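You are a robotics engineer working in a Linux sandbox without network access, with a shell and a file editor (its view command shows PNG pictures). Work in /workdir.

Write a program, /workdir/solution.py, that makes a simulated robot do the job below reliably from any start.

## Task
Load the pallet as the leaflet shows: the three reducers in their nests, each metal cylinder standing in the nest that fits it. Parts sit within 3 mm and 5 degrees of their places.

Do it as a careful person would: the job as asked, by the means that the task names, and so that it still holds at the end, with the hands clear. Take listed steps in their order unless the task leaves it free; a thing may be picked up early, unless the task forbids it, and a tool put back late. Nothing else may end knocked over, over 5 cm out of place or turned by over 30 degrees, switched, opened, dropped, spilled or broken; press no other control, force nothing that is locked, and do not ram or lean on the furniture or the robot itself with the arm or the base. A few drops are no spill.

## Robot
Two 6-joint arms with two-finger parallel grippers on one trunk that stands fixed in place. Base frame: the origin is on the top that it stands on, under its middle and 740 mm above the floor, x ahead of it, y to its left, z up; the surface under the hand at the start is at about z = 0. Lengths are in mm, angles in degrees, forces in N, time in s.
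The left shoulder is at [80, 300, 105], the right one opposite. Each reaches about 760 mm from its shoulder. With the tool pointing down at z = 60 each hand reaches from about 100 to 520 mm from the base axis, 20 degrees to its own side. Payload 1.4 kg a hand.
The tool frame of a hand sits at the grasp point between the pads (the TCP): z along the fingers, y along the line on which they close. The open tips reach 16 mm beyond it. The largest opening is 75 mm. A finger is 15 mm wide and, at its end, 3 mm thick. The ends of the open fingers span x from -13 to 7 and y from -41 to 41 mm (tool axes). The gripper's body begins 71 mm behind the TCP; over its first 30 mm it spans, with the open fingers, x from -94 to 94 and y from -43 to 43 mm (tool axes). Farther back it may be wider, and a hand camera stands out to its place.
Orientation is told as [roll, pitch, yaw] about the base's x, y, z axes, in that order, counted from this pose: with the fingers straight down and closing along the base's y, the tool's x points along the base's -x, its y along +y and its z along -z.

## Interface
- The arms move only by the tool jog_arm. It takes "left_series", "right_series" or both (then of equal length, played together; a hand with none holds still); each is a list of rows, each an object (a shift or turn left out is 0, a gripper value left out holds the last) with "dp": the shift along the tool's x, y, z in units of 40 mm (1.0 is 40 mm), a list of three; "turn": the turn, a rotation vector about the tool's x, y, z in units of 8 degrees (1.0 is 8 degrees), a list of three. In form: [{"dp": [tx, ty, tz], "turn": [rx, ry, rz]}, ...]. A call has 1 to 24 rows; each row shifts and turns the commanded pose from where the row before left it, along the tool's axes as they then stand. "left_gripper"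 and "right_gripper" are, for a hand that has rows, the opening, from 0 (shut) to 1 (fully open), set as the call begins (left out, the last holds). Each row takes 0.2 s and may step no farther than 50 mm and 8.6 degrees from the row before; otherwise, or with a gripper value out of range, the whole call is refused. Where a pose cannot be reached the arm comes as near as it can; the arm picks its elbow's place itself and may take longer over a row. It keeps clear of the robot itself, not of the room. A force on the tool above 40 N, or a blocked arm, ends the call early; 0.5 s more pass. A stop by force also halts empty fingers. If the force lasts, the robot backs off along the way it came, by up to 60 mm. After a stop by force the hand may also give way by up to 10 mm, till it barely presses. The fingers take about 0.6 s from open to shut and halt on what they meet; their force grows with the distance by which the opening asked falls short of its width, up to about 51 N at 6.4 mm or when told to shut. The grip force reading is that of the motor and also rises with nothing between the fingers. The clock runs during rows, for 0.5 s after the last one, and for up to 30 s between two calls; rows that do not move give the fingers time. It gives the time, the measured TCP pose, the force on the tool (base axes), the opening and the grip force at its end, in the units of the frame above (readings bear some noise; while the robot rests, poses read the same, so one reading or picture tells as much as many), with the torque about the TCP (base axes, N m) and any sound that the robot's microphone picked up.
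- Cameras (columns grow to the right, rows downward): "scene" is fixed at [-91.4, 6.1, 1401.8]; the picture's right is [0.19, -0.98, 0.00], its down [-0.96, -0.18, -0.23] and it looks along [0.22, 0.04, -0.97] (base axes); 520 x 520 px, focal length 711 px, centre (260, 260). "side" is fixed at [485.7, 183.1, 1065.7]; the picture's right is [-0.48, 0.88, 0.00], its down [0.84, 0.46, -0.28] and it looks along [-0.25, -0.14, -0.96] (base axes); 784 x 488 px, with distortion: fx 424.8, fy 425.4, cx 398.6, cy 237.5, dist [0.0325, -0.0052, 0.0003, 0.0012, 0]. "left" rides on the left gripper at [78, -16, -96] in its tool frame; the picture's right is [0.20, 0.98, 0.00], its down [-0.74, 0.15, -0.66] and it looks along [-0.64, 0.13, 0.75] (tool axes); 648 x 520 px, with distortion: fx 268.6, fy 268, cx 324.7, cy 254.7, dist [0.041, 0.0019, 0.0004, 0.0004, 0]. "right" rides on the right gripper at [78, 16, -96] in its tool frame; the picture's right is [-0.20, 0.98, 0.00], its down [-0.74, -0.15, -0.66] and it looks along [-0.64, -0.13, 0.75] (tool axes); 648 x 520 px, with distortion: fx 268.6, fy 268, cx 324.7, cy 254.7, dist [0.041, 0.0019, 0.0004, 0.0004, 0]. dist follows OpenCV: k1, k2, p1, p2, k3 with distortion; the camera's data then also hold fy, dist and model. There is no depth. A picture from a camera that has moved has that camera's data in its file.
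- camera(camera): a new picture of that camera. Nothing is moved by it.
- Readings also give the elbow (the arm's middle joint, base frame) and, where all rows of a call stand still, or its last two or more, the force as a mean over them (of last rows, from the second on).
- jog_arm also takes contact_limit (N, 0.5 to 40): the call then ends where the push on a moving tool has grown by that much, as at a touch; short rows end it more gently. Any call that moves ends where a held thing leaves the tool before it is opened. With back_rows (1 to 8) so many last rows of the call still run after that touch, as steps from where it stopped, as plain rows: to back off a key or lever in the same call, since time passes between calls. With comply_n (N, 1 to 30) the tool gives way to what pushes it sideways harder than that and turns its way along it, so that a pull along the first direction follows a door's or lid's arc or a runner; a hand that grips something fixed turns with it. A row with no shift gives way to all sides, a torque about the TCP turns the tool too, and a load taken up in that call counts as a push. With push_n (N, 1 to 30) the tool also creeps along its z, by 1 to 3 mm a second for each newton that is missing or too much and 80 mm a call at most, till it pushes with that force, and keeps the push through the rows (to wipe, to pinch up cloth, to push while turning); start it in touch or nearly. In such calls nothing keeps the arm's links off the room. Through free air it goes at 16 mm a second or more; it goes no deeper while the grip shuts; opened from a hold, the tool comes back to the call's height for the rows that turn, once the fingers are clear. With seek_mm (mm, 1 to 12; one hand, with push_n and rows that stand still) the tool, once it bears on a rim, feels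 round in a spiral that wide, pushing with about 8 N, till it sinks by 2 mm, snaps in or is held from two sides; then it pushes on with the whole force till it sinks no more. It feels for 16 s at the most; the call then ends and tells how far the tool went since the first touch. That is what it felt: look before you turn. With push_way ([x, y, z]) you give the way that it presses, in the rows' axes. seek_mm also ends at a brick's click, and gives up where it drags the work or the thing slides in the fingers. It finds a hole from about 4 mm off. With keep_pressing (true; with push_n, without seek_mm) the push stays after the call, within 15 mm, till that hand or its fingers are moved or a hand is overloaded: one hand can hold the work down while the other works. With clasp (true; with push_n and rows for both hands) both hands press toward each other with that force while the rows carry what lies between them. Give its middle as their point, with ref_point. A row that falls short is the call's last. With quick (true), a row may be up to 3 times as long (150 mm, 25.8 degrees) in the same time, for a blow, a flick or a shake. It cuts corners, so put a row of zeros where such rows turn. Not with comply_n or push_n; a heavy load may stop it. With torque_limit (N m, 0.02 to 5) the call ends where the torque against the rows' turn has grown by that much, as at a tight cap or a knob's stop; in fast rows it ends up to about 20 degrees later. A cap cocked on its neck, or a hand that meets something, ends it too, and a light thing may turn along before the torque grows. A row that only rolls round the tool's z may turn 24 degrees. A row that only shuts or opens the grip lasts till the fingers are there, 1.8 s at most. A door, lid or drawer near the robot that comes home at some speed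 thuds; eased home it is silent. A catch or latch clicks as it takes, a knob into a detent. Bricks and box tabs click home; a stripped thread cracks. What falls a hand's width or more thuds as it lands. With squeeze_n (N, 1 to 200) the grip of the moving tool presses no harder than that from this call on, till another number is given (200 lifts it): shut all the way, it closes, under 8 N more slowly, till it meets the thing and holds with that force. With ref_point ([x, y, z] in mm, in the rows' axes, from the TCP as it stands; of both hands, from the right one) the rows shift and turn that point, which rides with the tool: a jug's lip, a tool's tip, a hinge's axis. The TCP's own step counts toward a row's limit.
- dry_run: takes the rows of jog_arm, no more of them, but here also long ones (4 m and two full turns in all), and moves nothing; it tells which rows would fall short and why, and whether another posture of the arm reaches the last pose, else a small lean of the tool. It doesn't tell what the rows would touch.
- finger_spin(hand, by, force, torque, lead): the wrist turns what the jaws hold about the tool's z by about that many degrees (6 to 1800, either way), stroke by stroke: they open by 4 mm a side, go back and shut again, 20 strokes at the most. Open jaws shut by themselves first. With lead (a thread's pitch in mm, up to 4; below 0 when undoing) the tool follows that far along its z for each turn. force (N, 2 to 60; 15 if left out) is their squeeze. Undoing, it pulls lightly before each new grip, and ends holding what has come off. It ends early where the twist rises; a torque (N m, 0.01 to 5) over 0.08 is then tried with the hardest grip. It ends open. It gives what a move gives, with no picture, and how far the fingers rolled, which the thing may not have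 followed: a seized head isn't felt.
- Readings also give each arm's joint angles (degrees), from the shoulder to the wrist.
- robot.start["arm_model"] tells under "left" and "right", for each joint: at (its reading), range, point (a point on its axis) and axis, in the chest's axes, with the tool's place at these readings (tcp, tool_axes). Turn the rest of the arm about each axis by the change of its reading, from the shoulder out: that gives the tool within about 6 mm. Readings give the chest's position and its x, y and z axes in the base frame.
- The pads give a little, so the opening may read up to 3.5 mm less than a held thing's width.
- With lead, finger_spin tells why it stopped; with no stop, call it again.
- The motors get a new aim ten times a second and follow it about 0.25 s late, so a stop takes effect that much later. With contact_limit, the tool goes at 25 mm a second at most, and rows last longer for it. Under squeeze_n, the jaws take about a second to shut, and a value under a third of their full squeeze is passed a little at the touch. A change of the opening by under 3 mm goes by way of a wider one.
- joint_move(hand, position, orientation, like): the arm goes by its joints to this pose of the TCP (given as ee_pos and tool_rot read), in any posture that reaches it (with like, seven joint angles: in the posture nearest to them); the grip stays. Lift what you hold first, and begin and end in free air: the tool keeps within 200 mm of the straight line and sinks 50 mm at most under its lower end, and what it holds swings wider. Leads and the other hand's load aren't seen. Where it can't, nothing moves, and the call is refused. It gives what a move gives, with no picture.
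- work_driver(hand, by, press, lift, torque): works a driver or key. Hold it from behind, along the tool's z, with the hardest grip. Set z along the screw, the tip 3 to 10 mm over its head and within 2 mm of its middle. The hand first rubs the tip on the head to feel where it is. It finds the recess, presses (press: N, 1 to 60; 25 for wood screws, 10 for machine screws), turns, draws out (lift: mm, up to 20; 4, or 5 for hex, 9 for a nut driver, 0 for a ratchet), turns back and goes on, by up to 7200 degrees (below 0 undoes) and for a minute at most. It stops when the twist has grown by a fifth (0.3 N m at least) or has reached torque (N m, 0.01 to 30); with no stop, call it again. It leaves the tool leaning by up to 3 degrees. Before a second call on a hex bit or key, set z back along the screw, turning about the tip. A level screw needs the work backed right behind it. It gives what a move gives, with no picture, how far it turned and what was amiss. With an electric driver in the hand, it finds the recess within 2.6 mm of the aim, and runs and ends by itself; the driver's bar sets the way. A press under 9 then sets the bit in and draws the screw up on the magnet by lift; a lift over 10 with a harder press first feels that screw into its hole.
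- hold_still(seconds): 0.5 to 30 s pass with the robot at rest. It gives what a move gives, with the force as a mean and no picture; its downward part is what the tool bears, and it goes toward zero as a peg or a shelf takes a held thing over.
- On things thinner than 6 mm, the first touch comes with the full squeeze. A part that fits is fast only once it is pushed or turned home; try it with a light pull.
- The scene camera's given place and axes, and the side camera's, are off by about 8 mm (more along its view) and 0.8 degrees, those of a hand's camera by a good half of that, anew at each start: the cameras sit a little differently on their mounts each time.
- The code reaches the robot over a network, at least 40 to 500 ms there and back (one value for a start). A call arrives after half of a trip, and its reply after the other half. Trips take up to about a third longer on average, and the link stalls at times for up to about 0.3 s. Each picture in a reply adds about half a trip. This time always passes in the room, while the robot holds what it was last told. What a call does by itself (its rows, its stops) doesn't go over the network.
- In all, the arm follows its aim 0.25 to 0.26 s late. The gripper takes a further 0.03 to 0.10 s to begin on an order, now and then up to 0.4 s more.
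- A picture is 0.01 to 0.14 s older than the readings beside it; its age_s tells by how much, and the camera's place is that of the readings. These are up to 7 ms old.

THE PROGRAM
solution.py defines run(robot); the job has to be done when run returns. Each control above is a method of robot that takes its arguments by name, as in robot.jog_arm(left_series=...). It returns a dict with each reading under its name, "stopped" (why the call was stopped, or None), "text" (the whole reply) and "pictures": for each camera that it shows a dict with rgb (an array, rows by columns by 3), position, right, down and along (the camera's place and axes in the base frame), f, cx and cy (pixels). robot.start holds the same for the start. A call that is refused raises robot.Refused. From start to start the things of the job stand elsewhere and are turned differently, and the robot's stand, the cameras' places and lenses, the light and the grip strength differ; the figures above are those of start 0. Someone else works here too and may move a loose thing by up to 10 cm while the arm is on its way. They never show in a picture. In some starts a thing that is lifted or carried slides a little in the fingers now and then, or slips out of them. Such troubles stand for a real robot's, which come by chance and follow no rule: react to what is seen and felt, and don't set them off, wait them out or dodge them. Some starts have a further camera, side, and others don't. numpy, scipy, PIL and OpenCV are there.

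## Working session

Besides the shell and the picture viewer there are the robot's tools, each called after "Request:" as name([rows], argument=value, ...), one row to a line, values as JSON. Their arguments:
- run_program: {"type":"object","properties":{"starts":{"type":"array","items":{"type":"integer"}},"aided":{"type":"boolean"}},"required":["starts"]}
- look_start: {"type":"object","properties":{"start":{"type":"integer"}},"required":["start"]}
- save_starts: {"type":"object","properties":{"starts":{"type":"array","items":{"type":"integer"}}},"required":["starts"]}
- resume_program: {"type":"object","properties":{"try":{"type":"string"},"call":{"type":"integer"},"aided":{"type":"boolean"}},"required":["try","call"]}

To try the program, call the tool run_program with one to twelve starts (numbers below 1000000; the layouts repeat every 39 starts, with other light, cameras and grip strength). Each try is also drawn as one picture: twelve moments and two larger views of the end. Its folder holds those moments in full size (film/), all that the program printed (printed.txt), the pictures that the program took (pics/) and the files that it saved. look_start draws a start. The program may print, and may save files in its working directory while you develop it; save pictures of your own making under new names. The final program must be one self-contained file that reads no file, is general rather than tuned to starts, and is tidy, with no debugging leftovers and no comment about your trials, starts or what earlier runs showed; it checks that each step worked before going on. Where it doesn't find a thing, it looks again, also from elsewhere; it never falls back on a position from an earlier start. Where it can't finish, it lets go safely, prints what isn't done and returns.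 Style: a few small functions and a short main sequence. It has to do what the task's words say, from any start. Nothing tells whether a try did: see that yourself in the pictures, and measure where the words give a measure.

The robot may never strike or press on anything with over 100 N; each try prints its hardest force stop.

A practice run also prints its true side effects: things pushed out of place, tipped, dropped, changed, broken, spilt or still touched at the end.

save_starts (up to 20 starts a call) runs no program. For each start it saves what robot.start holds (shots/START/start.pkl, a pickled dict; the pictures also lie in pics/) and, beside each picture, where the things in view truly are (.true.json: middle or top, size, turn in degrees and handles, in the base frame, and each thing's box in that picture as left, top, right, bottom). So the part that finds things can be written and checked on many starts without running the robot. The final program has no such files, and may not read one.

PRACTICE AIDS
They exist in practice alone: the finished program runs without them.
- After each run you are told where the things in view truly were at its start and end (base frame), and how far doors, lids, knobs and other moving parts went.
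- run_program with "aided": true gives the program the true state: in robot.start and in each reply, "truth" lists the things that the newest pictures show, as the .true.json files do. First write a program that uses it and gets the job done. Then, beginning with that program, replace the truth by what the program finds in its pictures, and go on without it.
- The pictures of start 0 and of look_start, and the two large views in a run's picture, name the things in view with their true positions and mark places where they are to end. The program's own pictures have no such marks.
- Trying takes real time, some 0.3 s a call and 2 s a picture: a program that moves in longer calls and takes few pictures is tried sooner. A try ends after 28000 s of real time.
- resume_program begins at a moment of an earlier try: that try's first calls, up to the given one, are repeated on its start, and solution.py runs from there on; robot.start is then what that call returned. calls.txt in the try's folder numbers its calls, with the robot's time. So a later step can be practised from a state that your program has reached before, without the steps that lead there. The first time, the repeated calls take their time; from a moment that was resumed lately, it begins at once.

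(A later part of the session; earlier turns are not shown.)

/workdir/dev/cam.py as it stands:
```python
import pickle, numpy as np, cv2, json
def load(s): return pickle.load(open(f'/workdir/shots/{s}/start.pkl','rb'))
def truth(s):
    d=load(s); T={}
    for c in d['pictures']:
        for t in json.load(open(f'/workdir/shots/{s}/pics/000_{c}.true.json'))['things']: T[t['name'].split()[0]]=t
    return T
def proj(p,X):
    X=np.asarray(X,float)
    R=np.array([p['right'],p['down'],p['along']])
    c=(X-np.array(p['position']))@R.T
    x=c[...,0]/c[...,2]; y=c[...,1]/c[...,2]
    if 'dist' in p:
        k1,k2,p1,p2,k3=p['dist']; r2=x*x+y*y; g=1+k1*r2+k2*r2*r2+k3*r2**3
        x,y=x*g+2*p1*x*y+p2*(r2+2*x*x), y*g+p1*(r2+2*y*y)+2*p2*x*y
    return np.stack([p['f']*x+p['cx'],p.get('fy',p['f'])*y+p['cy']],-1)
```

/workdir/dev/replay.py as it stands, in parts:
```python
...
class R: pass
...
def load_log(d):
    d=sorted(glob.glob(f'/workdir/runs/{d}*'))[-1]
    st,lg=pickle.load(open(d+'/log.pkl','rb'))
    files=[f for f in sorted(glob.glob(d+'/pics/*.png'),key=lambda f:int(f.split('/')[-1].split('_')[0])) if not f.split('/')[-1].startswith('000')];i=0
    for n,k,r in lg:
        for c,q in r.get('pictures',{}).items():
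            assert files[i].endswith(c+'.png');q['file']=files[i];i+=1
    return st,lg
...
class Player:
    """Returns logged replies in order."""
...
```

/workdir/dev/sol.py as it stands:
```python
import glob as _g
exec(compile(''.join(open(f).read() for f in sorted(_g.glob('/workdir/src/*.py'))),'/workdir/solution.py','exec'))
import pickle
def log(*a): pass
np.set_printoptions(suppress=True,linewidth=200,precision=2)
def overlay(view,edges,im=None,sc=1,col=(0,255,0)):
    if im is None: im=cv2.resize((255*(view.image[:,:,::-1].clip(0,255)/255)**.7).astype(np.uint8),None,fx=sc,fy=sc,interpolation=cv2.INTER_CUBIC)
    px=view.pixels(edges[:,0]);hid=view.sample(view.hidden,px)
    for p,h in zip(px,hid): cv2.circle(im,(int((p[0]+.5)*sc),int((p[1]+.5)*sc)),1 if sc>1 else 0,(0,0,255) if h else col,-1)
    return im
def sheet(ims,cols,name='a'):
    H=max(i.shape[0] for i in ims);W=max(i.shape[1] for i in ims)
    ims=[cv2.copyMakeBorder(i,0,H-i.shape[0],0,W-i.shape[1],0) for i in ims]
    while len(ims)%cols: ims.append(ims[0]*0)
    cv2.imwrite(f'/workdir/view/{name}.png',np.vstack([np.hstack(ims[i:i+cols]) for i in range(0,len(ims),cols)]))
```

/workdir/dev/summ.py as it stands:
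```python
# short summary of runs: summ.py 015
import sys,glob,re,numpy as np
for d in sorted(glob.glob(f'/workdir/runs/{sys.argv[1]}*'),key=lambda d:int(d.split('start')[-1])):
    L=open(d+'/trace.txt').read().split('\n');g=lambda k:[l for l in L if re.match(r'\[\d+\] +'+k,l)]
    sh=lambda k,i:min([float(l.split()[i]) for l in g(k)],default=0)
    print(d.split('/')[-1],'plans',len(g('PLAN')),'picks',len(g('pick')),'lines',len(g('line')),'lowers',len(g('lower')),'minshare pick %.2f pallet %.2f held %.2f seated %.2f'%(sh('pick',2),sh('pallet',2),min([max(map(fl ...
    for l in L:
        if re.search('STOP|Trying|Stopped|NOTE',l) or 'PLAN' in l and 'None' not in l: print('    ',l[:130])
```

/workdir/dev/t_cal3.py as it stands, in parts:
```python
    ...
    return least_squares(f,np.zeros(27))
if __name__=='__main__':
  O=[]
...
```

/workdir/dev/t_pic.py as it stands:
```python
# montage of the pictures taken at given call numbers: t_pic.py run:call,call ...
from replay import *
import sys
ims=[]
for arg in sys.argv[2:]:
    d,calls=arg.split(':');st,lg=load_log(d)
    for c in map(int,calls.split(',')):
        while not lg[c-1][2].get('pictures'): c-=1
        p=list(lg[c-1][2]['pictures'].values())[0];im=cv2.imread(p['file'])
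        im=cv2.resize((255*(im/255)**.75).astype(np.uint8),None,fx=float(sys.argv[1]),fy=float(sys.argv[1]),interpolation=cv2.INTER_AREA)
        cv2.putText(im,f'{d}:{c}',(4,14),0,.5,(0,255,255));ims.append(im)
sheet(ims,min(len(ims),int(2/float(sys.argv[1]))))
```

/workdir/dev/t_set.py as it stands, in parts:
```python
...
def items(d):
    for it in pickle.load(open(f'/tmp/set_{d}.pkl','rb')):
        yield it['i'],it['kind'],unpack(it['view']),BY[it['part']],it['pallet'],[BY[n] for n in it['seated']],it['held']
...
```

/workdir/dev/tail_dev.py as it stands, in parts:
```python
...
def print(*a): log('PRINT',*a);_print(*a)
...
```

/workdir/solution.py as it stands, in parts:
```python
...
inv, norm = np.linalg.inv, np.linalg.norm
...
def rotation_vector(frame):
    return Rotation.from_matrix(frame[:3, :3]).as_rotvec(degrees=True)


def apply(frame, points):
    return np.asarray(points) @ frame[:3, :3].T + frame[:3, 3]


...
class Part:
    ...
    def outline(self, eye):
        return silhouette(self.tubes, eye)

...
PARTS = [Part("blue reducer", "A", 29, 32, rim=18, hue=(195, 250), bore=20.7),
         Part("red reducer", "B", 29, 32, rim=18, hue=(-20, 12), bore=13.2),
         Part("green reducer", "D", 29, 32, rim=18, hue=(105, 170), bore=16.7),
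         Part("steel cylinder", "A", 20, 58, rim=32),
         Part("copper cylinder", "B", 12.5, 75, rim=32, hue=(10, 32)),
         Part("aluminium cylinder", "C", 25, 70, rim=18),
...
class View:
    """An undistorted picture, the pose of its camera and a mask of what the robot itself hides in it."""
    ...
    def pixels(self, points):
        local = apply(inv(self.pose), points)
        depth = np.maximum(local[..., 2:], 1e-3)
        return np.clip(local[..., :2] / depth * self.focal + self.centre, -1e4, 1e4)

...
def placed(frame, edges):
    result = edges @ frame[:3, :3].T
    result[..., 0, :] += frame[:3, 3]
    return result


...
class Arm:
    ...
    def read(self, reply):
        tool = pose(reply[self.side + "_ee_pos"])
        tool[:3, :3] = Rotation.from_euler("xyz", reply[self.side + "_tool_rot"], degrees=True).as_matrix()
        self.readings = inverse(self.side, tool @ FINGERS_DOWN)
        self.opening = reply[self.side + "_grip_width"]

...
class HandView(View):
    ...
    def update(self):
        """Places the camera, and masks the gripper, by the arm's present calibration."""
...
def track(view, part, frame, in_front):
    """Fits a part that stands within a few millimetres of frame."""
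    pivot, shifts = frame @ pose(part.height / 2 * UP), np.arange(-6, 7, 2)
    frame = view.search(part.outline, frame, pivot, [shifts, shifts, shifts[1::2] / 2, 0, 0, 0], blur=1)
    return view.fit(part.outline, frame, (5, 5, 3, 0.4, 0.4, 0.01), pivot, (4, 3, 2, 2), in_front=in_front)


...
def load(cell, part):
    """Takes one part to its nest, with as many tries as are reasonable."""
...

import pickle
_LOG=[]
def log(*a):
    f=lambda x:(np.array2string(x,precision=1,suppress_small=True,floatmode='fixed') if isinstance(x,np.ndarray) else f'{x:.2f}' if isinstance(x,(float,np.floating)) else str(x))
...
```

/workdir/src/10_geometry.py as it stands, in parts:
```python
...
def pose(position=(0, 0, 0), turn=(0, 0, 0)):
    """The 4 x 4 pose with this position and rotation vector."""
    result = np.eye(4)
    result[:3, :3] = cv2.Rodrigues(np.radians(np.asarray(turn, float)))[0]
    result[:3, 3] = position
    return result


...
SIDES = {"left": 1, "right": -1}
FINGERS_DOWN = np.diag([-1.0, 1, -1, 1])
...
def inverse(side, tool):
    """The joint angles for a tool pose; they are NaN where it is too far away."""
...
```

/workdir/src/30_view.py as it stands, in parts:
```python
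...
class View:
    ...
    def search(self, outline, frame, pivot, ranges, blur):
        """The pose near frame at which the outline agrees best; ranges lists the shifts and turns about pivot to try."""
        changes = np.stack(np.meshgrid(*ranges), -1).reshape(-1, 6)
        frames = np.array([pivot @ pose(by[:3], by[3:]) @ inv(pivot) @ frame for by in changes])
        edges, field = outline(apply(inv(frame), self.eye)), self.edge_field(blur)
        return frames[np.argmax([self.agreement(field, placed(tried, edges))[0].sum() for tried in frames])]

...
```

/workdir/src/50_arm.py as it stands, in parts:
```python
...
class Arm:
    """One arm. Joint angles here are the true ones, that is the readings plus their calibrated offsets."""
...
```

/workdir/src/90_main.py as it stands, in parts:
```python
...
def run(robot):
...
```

```bash
cd /workdir/dev
cat > t_true.py <<'E'
# t_true.py run name from to : true pose of a thing per call
from replay import *
import sys
st,lg=load_log(sys.argv[1]);nm=sys.argv[2]
for i in range(int(sys.argv[3]),int(sys.argv[4])+1):
    n,k,r=lg[i-1];t=r.get('truth') or [];t=t['things'] if isinstance(t,dict) else t
    x=[x for x in t if x['name'].startswith(nm)]
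    sd=[s for s in SIDES if s+'_series' in k]
    print(i,n[:6],r.get('time'),*([len(k[sd[0]+'_series']),r[sd[0]+'_ee_pos'],r[sd[0]+'_grip_width']] if sd else []),*([x[0]['centre'],x[0]['tilt']] if x else []))
E
python3 t_true.py 015_start7 copper 237 243; python3 t_true.py 015_start10 green 136 150;python3 t_true.py 015_start7 red 79 84; python3 t_true.py 015_start6 steel 168 171; sed -n '/^\[19[0-9]\] PLAN/,/^\[209\]/p' ../runs/015_start8/trace.txt | head -12; grep -E "line|lower|PLAN" ../runs/015_start9/trace.txt | cut -c1-60 | sed -n '1,200p' | awk '/PLAN/{n=0} {print}' | grep -B3 -A12 -m1 "lower -4 .* 1[0-9]\.[0-9]\]\|lower.* 3[0-9]\.[0-9]\]" | head -30
```

```text
237 jog_ar 394.5 5 [346.6, -407.8, 86.8] 46.7 [359.0, -409.0, 38.0] 0
238 jog_ar 396.1 5 [352.3, -410.8, 67.9] 46.7 [359.0, -409.0, 38.0] 0
239 camera None [359.0, -409.0, 38.0] 0
240 jog_ar 397.5 1 [352.4, -410.8, 68.1] 24.6 [359.0, -410.0, 38.0] 1
241 jog_ar 399.5 7 [353.9, -410.8, 116.0] 0.0 [393.0, -428.0, 22.0] 74
242 jog_ar 400.4 6 [353.4, -410.4, 116.4] 0.0 [381.0, -422.0, 13.0] 90
243 joint_ 401.2 [381.0, -422.0, 13.0] 90
136 jog_ar 202.2 8 [319.5, 372.2, 79.5] 75.0 [336.0, 377.0, 16.0] 0
137 camera None [336.0, 377.0, 16.0] 0
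138 jog_ar 204.0 5 [325.5, 375.0, 55.4] 75.0 [336.0, 377.0, 16.0] 0
139 jog_ar 205.6 5 [332.4, 377.9, 38.4] 75.0 [336.0, 377.0, 16.0] 0
140 camera None [336.0, 377.0, 16.0] 0
141 jog_ar 207.3 1 [332.4, 377.9, 38.4] 56.8 [336.0, 377.0, 16.0] 0
142 jog_ar 209.3 7 [333.3, 377.8, 88.0] 56.8 [336.0, 377.0, 65.0] 1
143 jog_ar 211.1 6 [333.1, 378.7, 150.4] 56.8 [336.0, 379.0, 128.0] 0
144 jog_ar 216.4 23 [203.6, -70.6, 158.8] 56.8 [202.0, -73.0, 130.0] 1
145 camera None [202.0, -73.0, 130.0] 1
146 jog_ar 219.1 8 [210.6, -68.2, 86.7] 56.8 [210.0, -68.0, 58.0] 2
147 jog_ar 221.1 4 [213.2, -75.4, 98.8] 0.0 [209.0, -74.0, 39.0] 19
148 joint_ 221.9 [209.0, -74.0, 39.0] 19
149 jog_ar 223.1 1 [213.4, -75.6, 99.1] 75.0 [209.0, -74.0, 39.0] 19
150 jog_ar 224.7 5 [209.0, -66.1, 132.0] 75.0 [209.0, -74.0, 39.0] 19
79 jog_ar 148.1 1 [270.6, -113.2, 144.0] 75.0 [529.0, 254.0, 16.0] 0
80 jog_ar 152.6 19 [489.1, 257.2, 148.7] 75.0 [529.0, 254.0, 16.0] 0
81 camera None [529.0, 254.0, 16.0] 0
82 jog_ar 155.2 8 [511.0, 251.8, 90.5] 75.0 [529.0, 254.0, 16.0] 0
83 jog_ar 156.6 4 [512.3, 251.6, 83.5] 75.0 [468.0, 256.0, 16.0] 0
84 camera None [468.0, 256.0, 16.0] 0
168 camera None [471.0, 8.0, 29.0] 0
169 jog_ar 304.4 1 [468.2, 0.5, 63.4] 39.4 [471.0, 8.0, 29.0] 0
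170 jog_ar 307.3 7 [469.4, 1.3, 100.5] 0.0 [468.0, 10.0, 29.0] 0
171 joint_ 308.3 [468.0, 10.0, 29.0] 0
[218]    line [-1.8  2.0 88.8] 1.96 24.60
[222]    line [-2.2  2.3 48.8] 0.09 24.60
[226]    line [-0.8  0.7 35.5] 0.57 24.60
[227]    lower 20.51 [ 2.2  0.2 33.9]
[228]    lower 16.86 [ 2.7  1.1 33.5]
[229]    lower 14.51 [ 3.0  1.0 33.3]
[230]    lower 12.26 [ 3.4  0.6 33.0]
[231]    lower 10.04 [ 3.9  0.4 32.7]
[232]    lower 7.71 [ 4.5  0.6 32.6]
[234]    line [ 0.1  0.9 35.7] 0.19 24.60
[235]    lower 20.75 [ 5.1  0.5 33.4]
[236]    lower 16.39 [ 5.4  0.3 33.2]
[237]    lower 14.15 [ 5.7 -0.1 33.0]
[238]    lower 12.02 [ 6.0  0.4 32.9]
[239]    lower 9.91 [ 6.4  0.4 32.8]
[240]    lower 7.78 [ 7.0  0.2 32.7]
```

```bash
cd /workdir/dev; python3 t_pic.py 0.66 015_start10:145,153,156 015_start7:83,240,270
```

```text
(no output)
```

View /workdir/view/a.png

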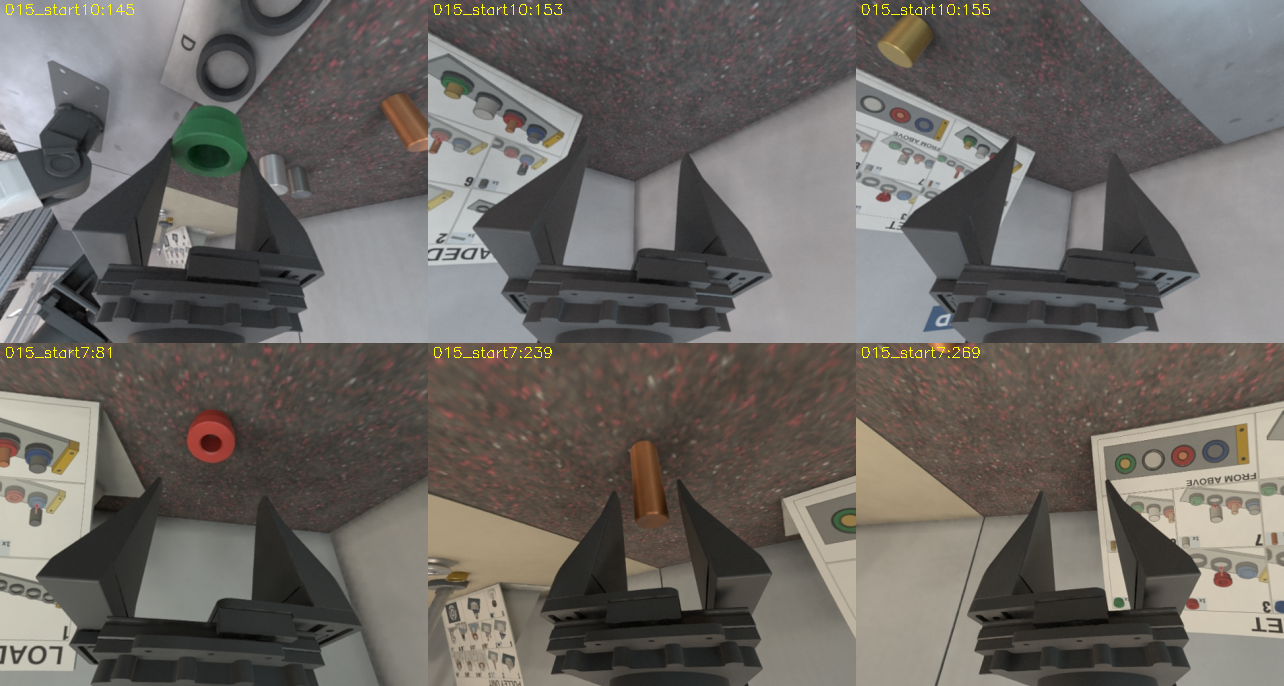

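```bash
cd /workdir/dev; cat > t_bias.py <<'E'
import glob,re,sys,numpy as np
np.set_printoptions(precision=1,suppress=True)
D={}
for d in sum([glob.glob(f'/workdir/runs/{a}*') for a in sys.argv[1:]],[]):
    for l in open(d+'/trace.txt'):
        if 'PLAN' in l: nm=l.split()[2]
        m=re.search(r'lower -4 \[(.*)\]',l)
        if m:
            v=np.array(m[1].split(),float)
            if v[2]<5: D.setdefault(nm,[]).append(v)
for k,v in D.items(): v=np.array(v);print(k,len(v),v.mean(0),v.std(0),abs(v).max(0))
E
python3 t_bias.py 015; grep -B9 "Trying" ../runs/015_start8/trace.txt | cut -c1-90; python3 t_true.py 015_start8 copper 188 209 | cut -c1-90
```

```text
blue 6 [-1.2 -0.1  1.2] [0.4 0.5 0.4] [1.9 0.9 1.6]
red 6 [-1.4 -0.4  0.9] [0.6 0.4 0.5] [2.2 1.  1.8]
green 5 [-0.6  0.   0.7] [0.4 0.4 0.4] [1.1 0.7 1.3]
steel 4 [-0.9  0.3  2. ] [1.1 1.  0.3] [2.2 1.5 2.3]
copper 3 [-0.6 -0.1  2. ] [0.3 0.5 0.4] [0.9 0.8 2.4]
aluminium 3 [-1.   0.2  1.7] [0.4 0.2 0.5] [1.4 0.5 2.2]
brass 3 [ 0.  -1.1  1.3] [0.5 0.6 0.7] [0.7 1.5 2.1]
[186] seated steel cylinder 0.90 43 [-0.1 -0.3  1.7]
[187] PLAN copper cylinder left 3.38 None
[190] spot 0.72 [-3.0 -3.0  0.0]
[190] pick 0.95 [ 389.5 -158.3    3.8] [  0.8   0.4 112.3]
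[192] pick 0.82 [ 387.4 -158.9    5.0] [ 1.6 -1.9 42.5]
[197] pick 0.56 [ 388.1 -163.0    2.6] [-2.0 -1.7  3.7]
[199] pick 0.55 [ 389.5 -165.1   -0.4] [-0.1  1.0  4.4]
[203] pick 0.58 [ 389.0 -164.0    1.5] [ 1.8  0.5 -3.4]
[207] pick 0.61 [ 390.3 -164.3    0.4] [2.9 0.8 2.9]
[209] PRINT Trying again: the fingers did not get around the copper cylinder.
188 jog_ar 300.8 1 [297.2, 236.2, 138.8] 46.5 [395.0, -153.0, 38.0] 0
189 jog_ar 304.9 17 [363.3, -94.4, 162.5] 46.5 [395.0, -153.0, 38.0] 0
190 camera None [395.0, -153.0, 38.0] 0
191 jog_ar 307.6 8 [379.6, -128.9, 105.9] 46.5 [395.0, -153.0, 38.0] 0
192 camera None [395.0, -153.0, 38.0] 0
193 jog_ar 309.9 5 [382.8, -138.9, 87.3] 46.5 [395.0, -153.0, 38.0] 0
194 jog_ar 311.6 5 [388.1, -148.3, 67.2] 46.5 [395.0, -153.0, 38.0] 0
195 jog_ar 313.1 4 [387.4, -147.8, 67.6] 46.5 [395.0, -153.0, 38.0] 0
196 jog_ar 314.6 4 [388.3, -148.5, 68.4] 46.5 [395.0, -153.0, 38.0] 0
197 camera None [395.0, -153.0, 38.0] 0
198 jog_ar 316.5 4 [387.7, -152.8, 67.6] 46.5 [395.0, -153.0, 38.0] 0
199 camera None [395.0, -153.0, 38.0] 0
200 jog_ar 318.4 4 [390.9, -156.6, 63.0] 46.5 [395.0, -153.0, 38.0] 0
201 jog_ar 319.9 4 [387.6, -153.2, 55.8] 46.5 [395.0, -153.0, 38.0] 0
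202 jog_ar 321.4 4 [391.0, -157.9, 65.3] 46.5 [395.0, -153.0, 38.0] 0
203 camera None [395.0, -153.0, 38.0] 0
204 jog_ar 323.3 4 [388.1, -154.1, 58.1] 46.5 [395.0, -153.0, 38.0] 0
205 jog_ar 324.8 4 [386.5, -152.4, 60.7] 46.5 [395.0, -153.0, 38.0] 0
206 jog_ar 326.3 4 [390.1, -155.2, 68.4] 46.5 [395.0, -153.0, 38.0] 0
207 camera None [395.0, -153.0, 38.0] 0
208 jog_ar 328.2 4 [390.0, -154.7, 64.7] 46.5 [395.0, -153.0, 38.0] 0
209 camera None [395.0, -153.0, 38.0] 0
```

```bash
cd /workdir/dev; cat > t_collect.py <<'E'
# t_collect.py run last_call func...: replays a run with its own solution.py and dumps the arguments of these functions
import sys,pickle,glob
from replay import Player,np,copy
d=sys.argv[1];last=int(sys.argv[2]);src=open(sorted(glob.glob(f'/workdir/runs/{d}*'))[-1]+'/solution.py').read().split('\nimport pickle\n')[0]
G={'log':lambda*a:None,'__name__':'__main__'};exec(src,G)
r=Player(d);out=[]
def pack(v):
    if isinstance(v,G['View']): return dict(image=v.image.astype(np.float16),hidden=v.hidden.copy(),border=v.border,pose=v.pose,tool=v.tool,focal=v.focal,centre=v.centre)
    if isinstance(v,G['Part']): return v.name
    if isinstance(v,list): return [pack(x) for x in v]
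    if isinstance(v,(G['Cell'],G['Arm'])): return None
    return v
def hook(name):
    f=G[name]
    def g(*a,**k):
        out.append((name,r.i,[pack(x) for x in a]))
        if r.i>=last: raise KeyboardInterrupt
        return f(*a,**k)
    G[name]=g
for n in sys.argv[3:]: hook(n)
try: G['run'](r)
except (KeyboardInterrupt,AssertionError,IndexError) as e: print('ended',repr(e))
pickle.dump(out,open(f'/tmp/set_{d}.pkl','wb'));print(d,len(out),r.i)
E
export OMP_NUM_THREADS=1; python3 t_collect.py 015_start8 400 track >/tmp/o1 & python3 t_collect.py 015_start9 400 track > /tmp/o2; wait
cat > t_set.py <<'E'
from replay import *
import sys
BY={p.name:p for p in PARTS}
def unpack(d):
    if isinstance(d,str): return BY.get(d,d)
    if isinstance(d,list): return [unpack(x) for x in d]
    if not isinstance(d,dict): return d
    v=View.__new__(View);v.__dict__.update(d);v.image=v.image.astype(np.float32);return v
def items(d):
    for name,i,a in pickle.load(open(f'/tmp/set_{d}.pkl','rb')): yield name,i,unpack(a)
def crop(v,im,p,h=160,sc=2):
    x,y=(sc*v.pixels(p)).astype(int);x=np.clip(x,h,im.shape[1]-h);y=np.clip(y,h,im.shape[0]-h);return im[y-h:y+h,x-h:x+h]
E
cat > t_a.py <<'E'
from t_set import *
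ims=[]
for n,i,(v,part,frame,front) in items('015_start8'):
    if i in (192,197,199,203):
        f=track(v,part,frame,front)
        im=overlay(v,placed(f.frame,part.outline(apply(inv(f.frame),v.eye))),sc=2);ims.append(crop(v,im,apply(f.frame,[0,0,45]),210))
        print(i,f.share,f.frame[:3,3],rotation_vector(inv(frame)@f.frame))
sheet(ims,4)
E
python3 t_a.py
```

```text
192 0.8247422680412371 [ 387.38 -158.88    5.03] [-0.37 -0.08  0.  ]
197 0.56 [ 388.08 -163.05    2.55] [-0.42 -0.03 -0.  ]
199 0.5544554455445545 [ 389.45 -165.12   -0.35] [-0.41 -0.02 -0.  ]
203 0.5841584158415841 [ 389.04 -164.      1.49] [-0.43  0.   -0.  ]
```

View /workdir/view/a.png

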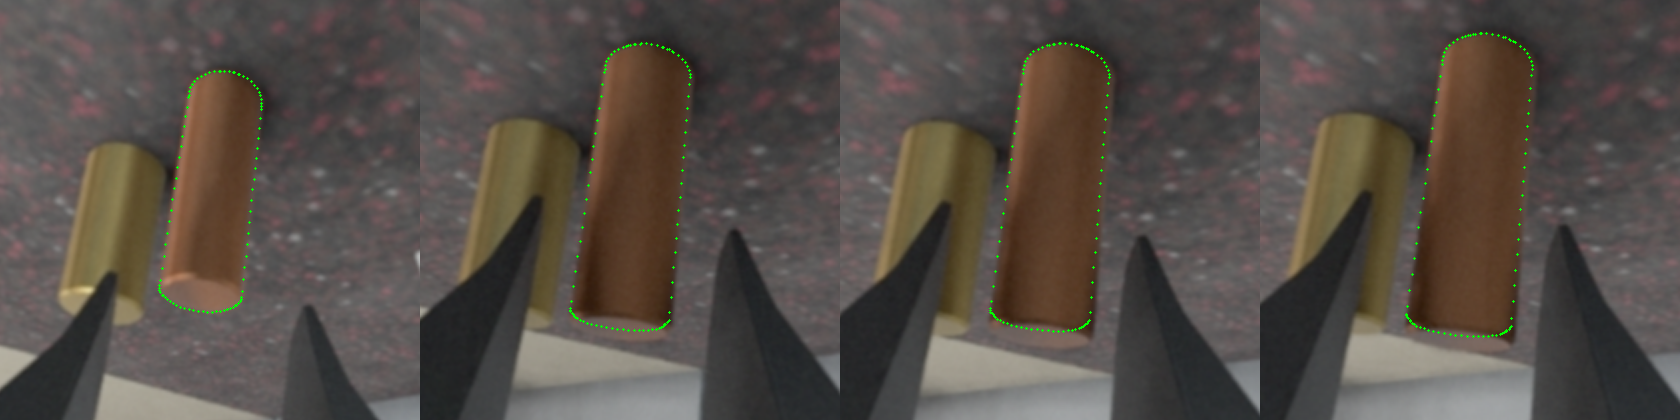

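```bash
cd /workdir/dev; cat > t_joint.py <<'E'
# t_joint.py run side from to: commanded joints vs readings
from replay import *
import sys
st,lg=load_log(sys.argv[1]);side=sys.argv[2];r=R();r.start=st;a=Arm(r,side);C=a.command
for i,(n,k,rep) in enumerate(lg,1):
    if n=='joint_move' and k['hand']==side:
        C=pose(k['position']);C[:3,:3]=Rotation.from_euler('xyz',k['orientation'],degrees=True).as_matrix();C=C@FINGERS_DOWN
    if n=='jog_arm' and side+'_series' in k:
        Q=[]
        for row in k[side+'_series']: C=C@pose(np.array(row['dp'])*40,np.array(row.get('turn',[0,0,0]))*8);Q.append(inverse(side,C))
        q0=a.readings;a.read(rep)
        if int(sys.argv[3])<=i<=int(sys.argv[4]) and len(Q)>2: print(i,'moved',(a.readings-q0)[:5],'lead-q',(Q[-2]-a.readings)[:5],'rest-q',(Q[-1]-a.readings)[:5])
print(a.readings)
E
python3 t_joint.py 015_start8 left 191 208
```

```text
191 moved [ 1.15  9.43 -2.67 -6.09  0.84] lead-q [ 0.62  1.63 -0.67 -1.89  1.39] rest-q [ 0.11 -0.03  0.9  -0.43  0.37]
193 moved [ 0.59  2.    0.96 -3.44  0.77] lead-q [ 0.58  1.88  0.62 -1.94  1.03] rest-q [ 0.06  0.58 -0.43 -0.06 -0.04]
194 moved [ 0.12  3.3  -1.23 -1.96 -0.13] lead-q [ 0.63  1.83 -1.82 -1.69 -0.84] rest-q [ 0.14  0.49 -0.74  0.25  0.06]
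195 moved [ 0.04 -0.01 -0.14  0.34  0.09] lead-q [ 0.44 -0.07 -1.9   1.88 -0.8 ] rest-q [ 0.13  0.47 -0.75  0.05 -0.08]
196 moved [-0.04 -0.02 -0.04 -0.24 -0.04] lead-q [ 0.29  0.09 -1.78 -1.19 -1.07] rest-q [ 0.18  0.49 -0.77  0.24 -0.1 ]
198 moved [ 0.33  1.03 -1.65  0.61  0.07] lead-q [ 0.61  2.04 -2.05  1.83 -0.25] rest-q [ 0.07  0.7  -0.8   0.07 -0.11]
200 moved [-0.06  1.5  -1.6  -0.02 -0.02] lead-q [-0.08  1.54 -1.35 -1.55 -0.53] rest-q [ 0.12  0.15 -0.08  0.04 -0.09]
201 moved [ 0.05 -0.04  1.28 -0.03 -0.04] lead-q [ 0.18 -1.35  0.12 -1.11 -0.72] rest-q [ 0.07 -0.1  -0.95  0.04 -0.06]
202 moved [ 0.03 -0.09 -1.42 -0.09  0.05] lead-q [-0.12 -1.65 -0.76 -0.63 -0.4 ] rest-q [ 0.04 -0.2   0.12  0.12 -0.12]
204 moved [-0.02 -0.08  1.36 -0.07 -0.08] lead-q [-0.3  -2.24  0.15  1.43 -0.62] rest-q [ 0.01 -0.64 -0.48  0.32 -0.07]
205 moved [ 0.04 -0.07 -0.64  1.21  0.06] lead-q [-0.4  -2.74 -0.56  0.99 -0.37] rest-q [-0.05 -0.95 -0.01 -0.82 -0.13]
206 moved [-0.14 -0.59 -0.13 -0.88 -0.08] lead-q [-0.42 -2.65  0.67 -1.78 -0.78] rest-q [ 0.06 -0.69  0.28 -0.37 -0.05]
208 moved [ 0.01 -0.08  0.95 -0.76  0.05] lead-q [-0.27  1.6  -0.19 -1.03 -0.29] rest-q [-0.03 -0.25 -0.8   0.37 -0.15]
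[ -0.91 -42.85 116.81  81.49  90.37   4.54]
```

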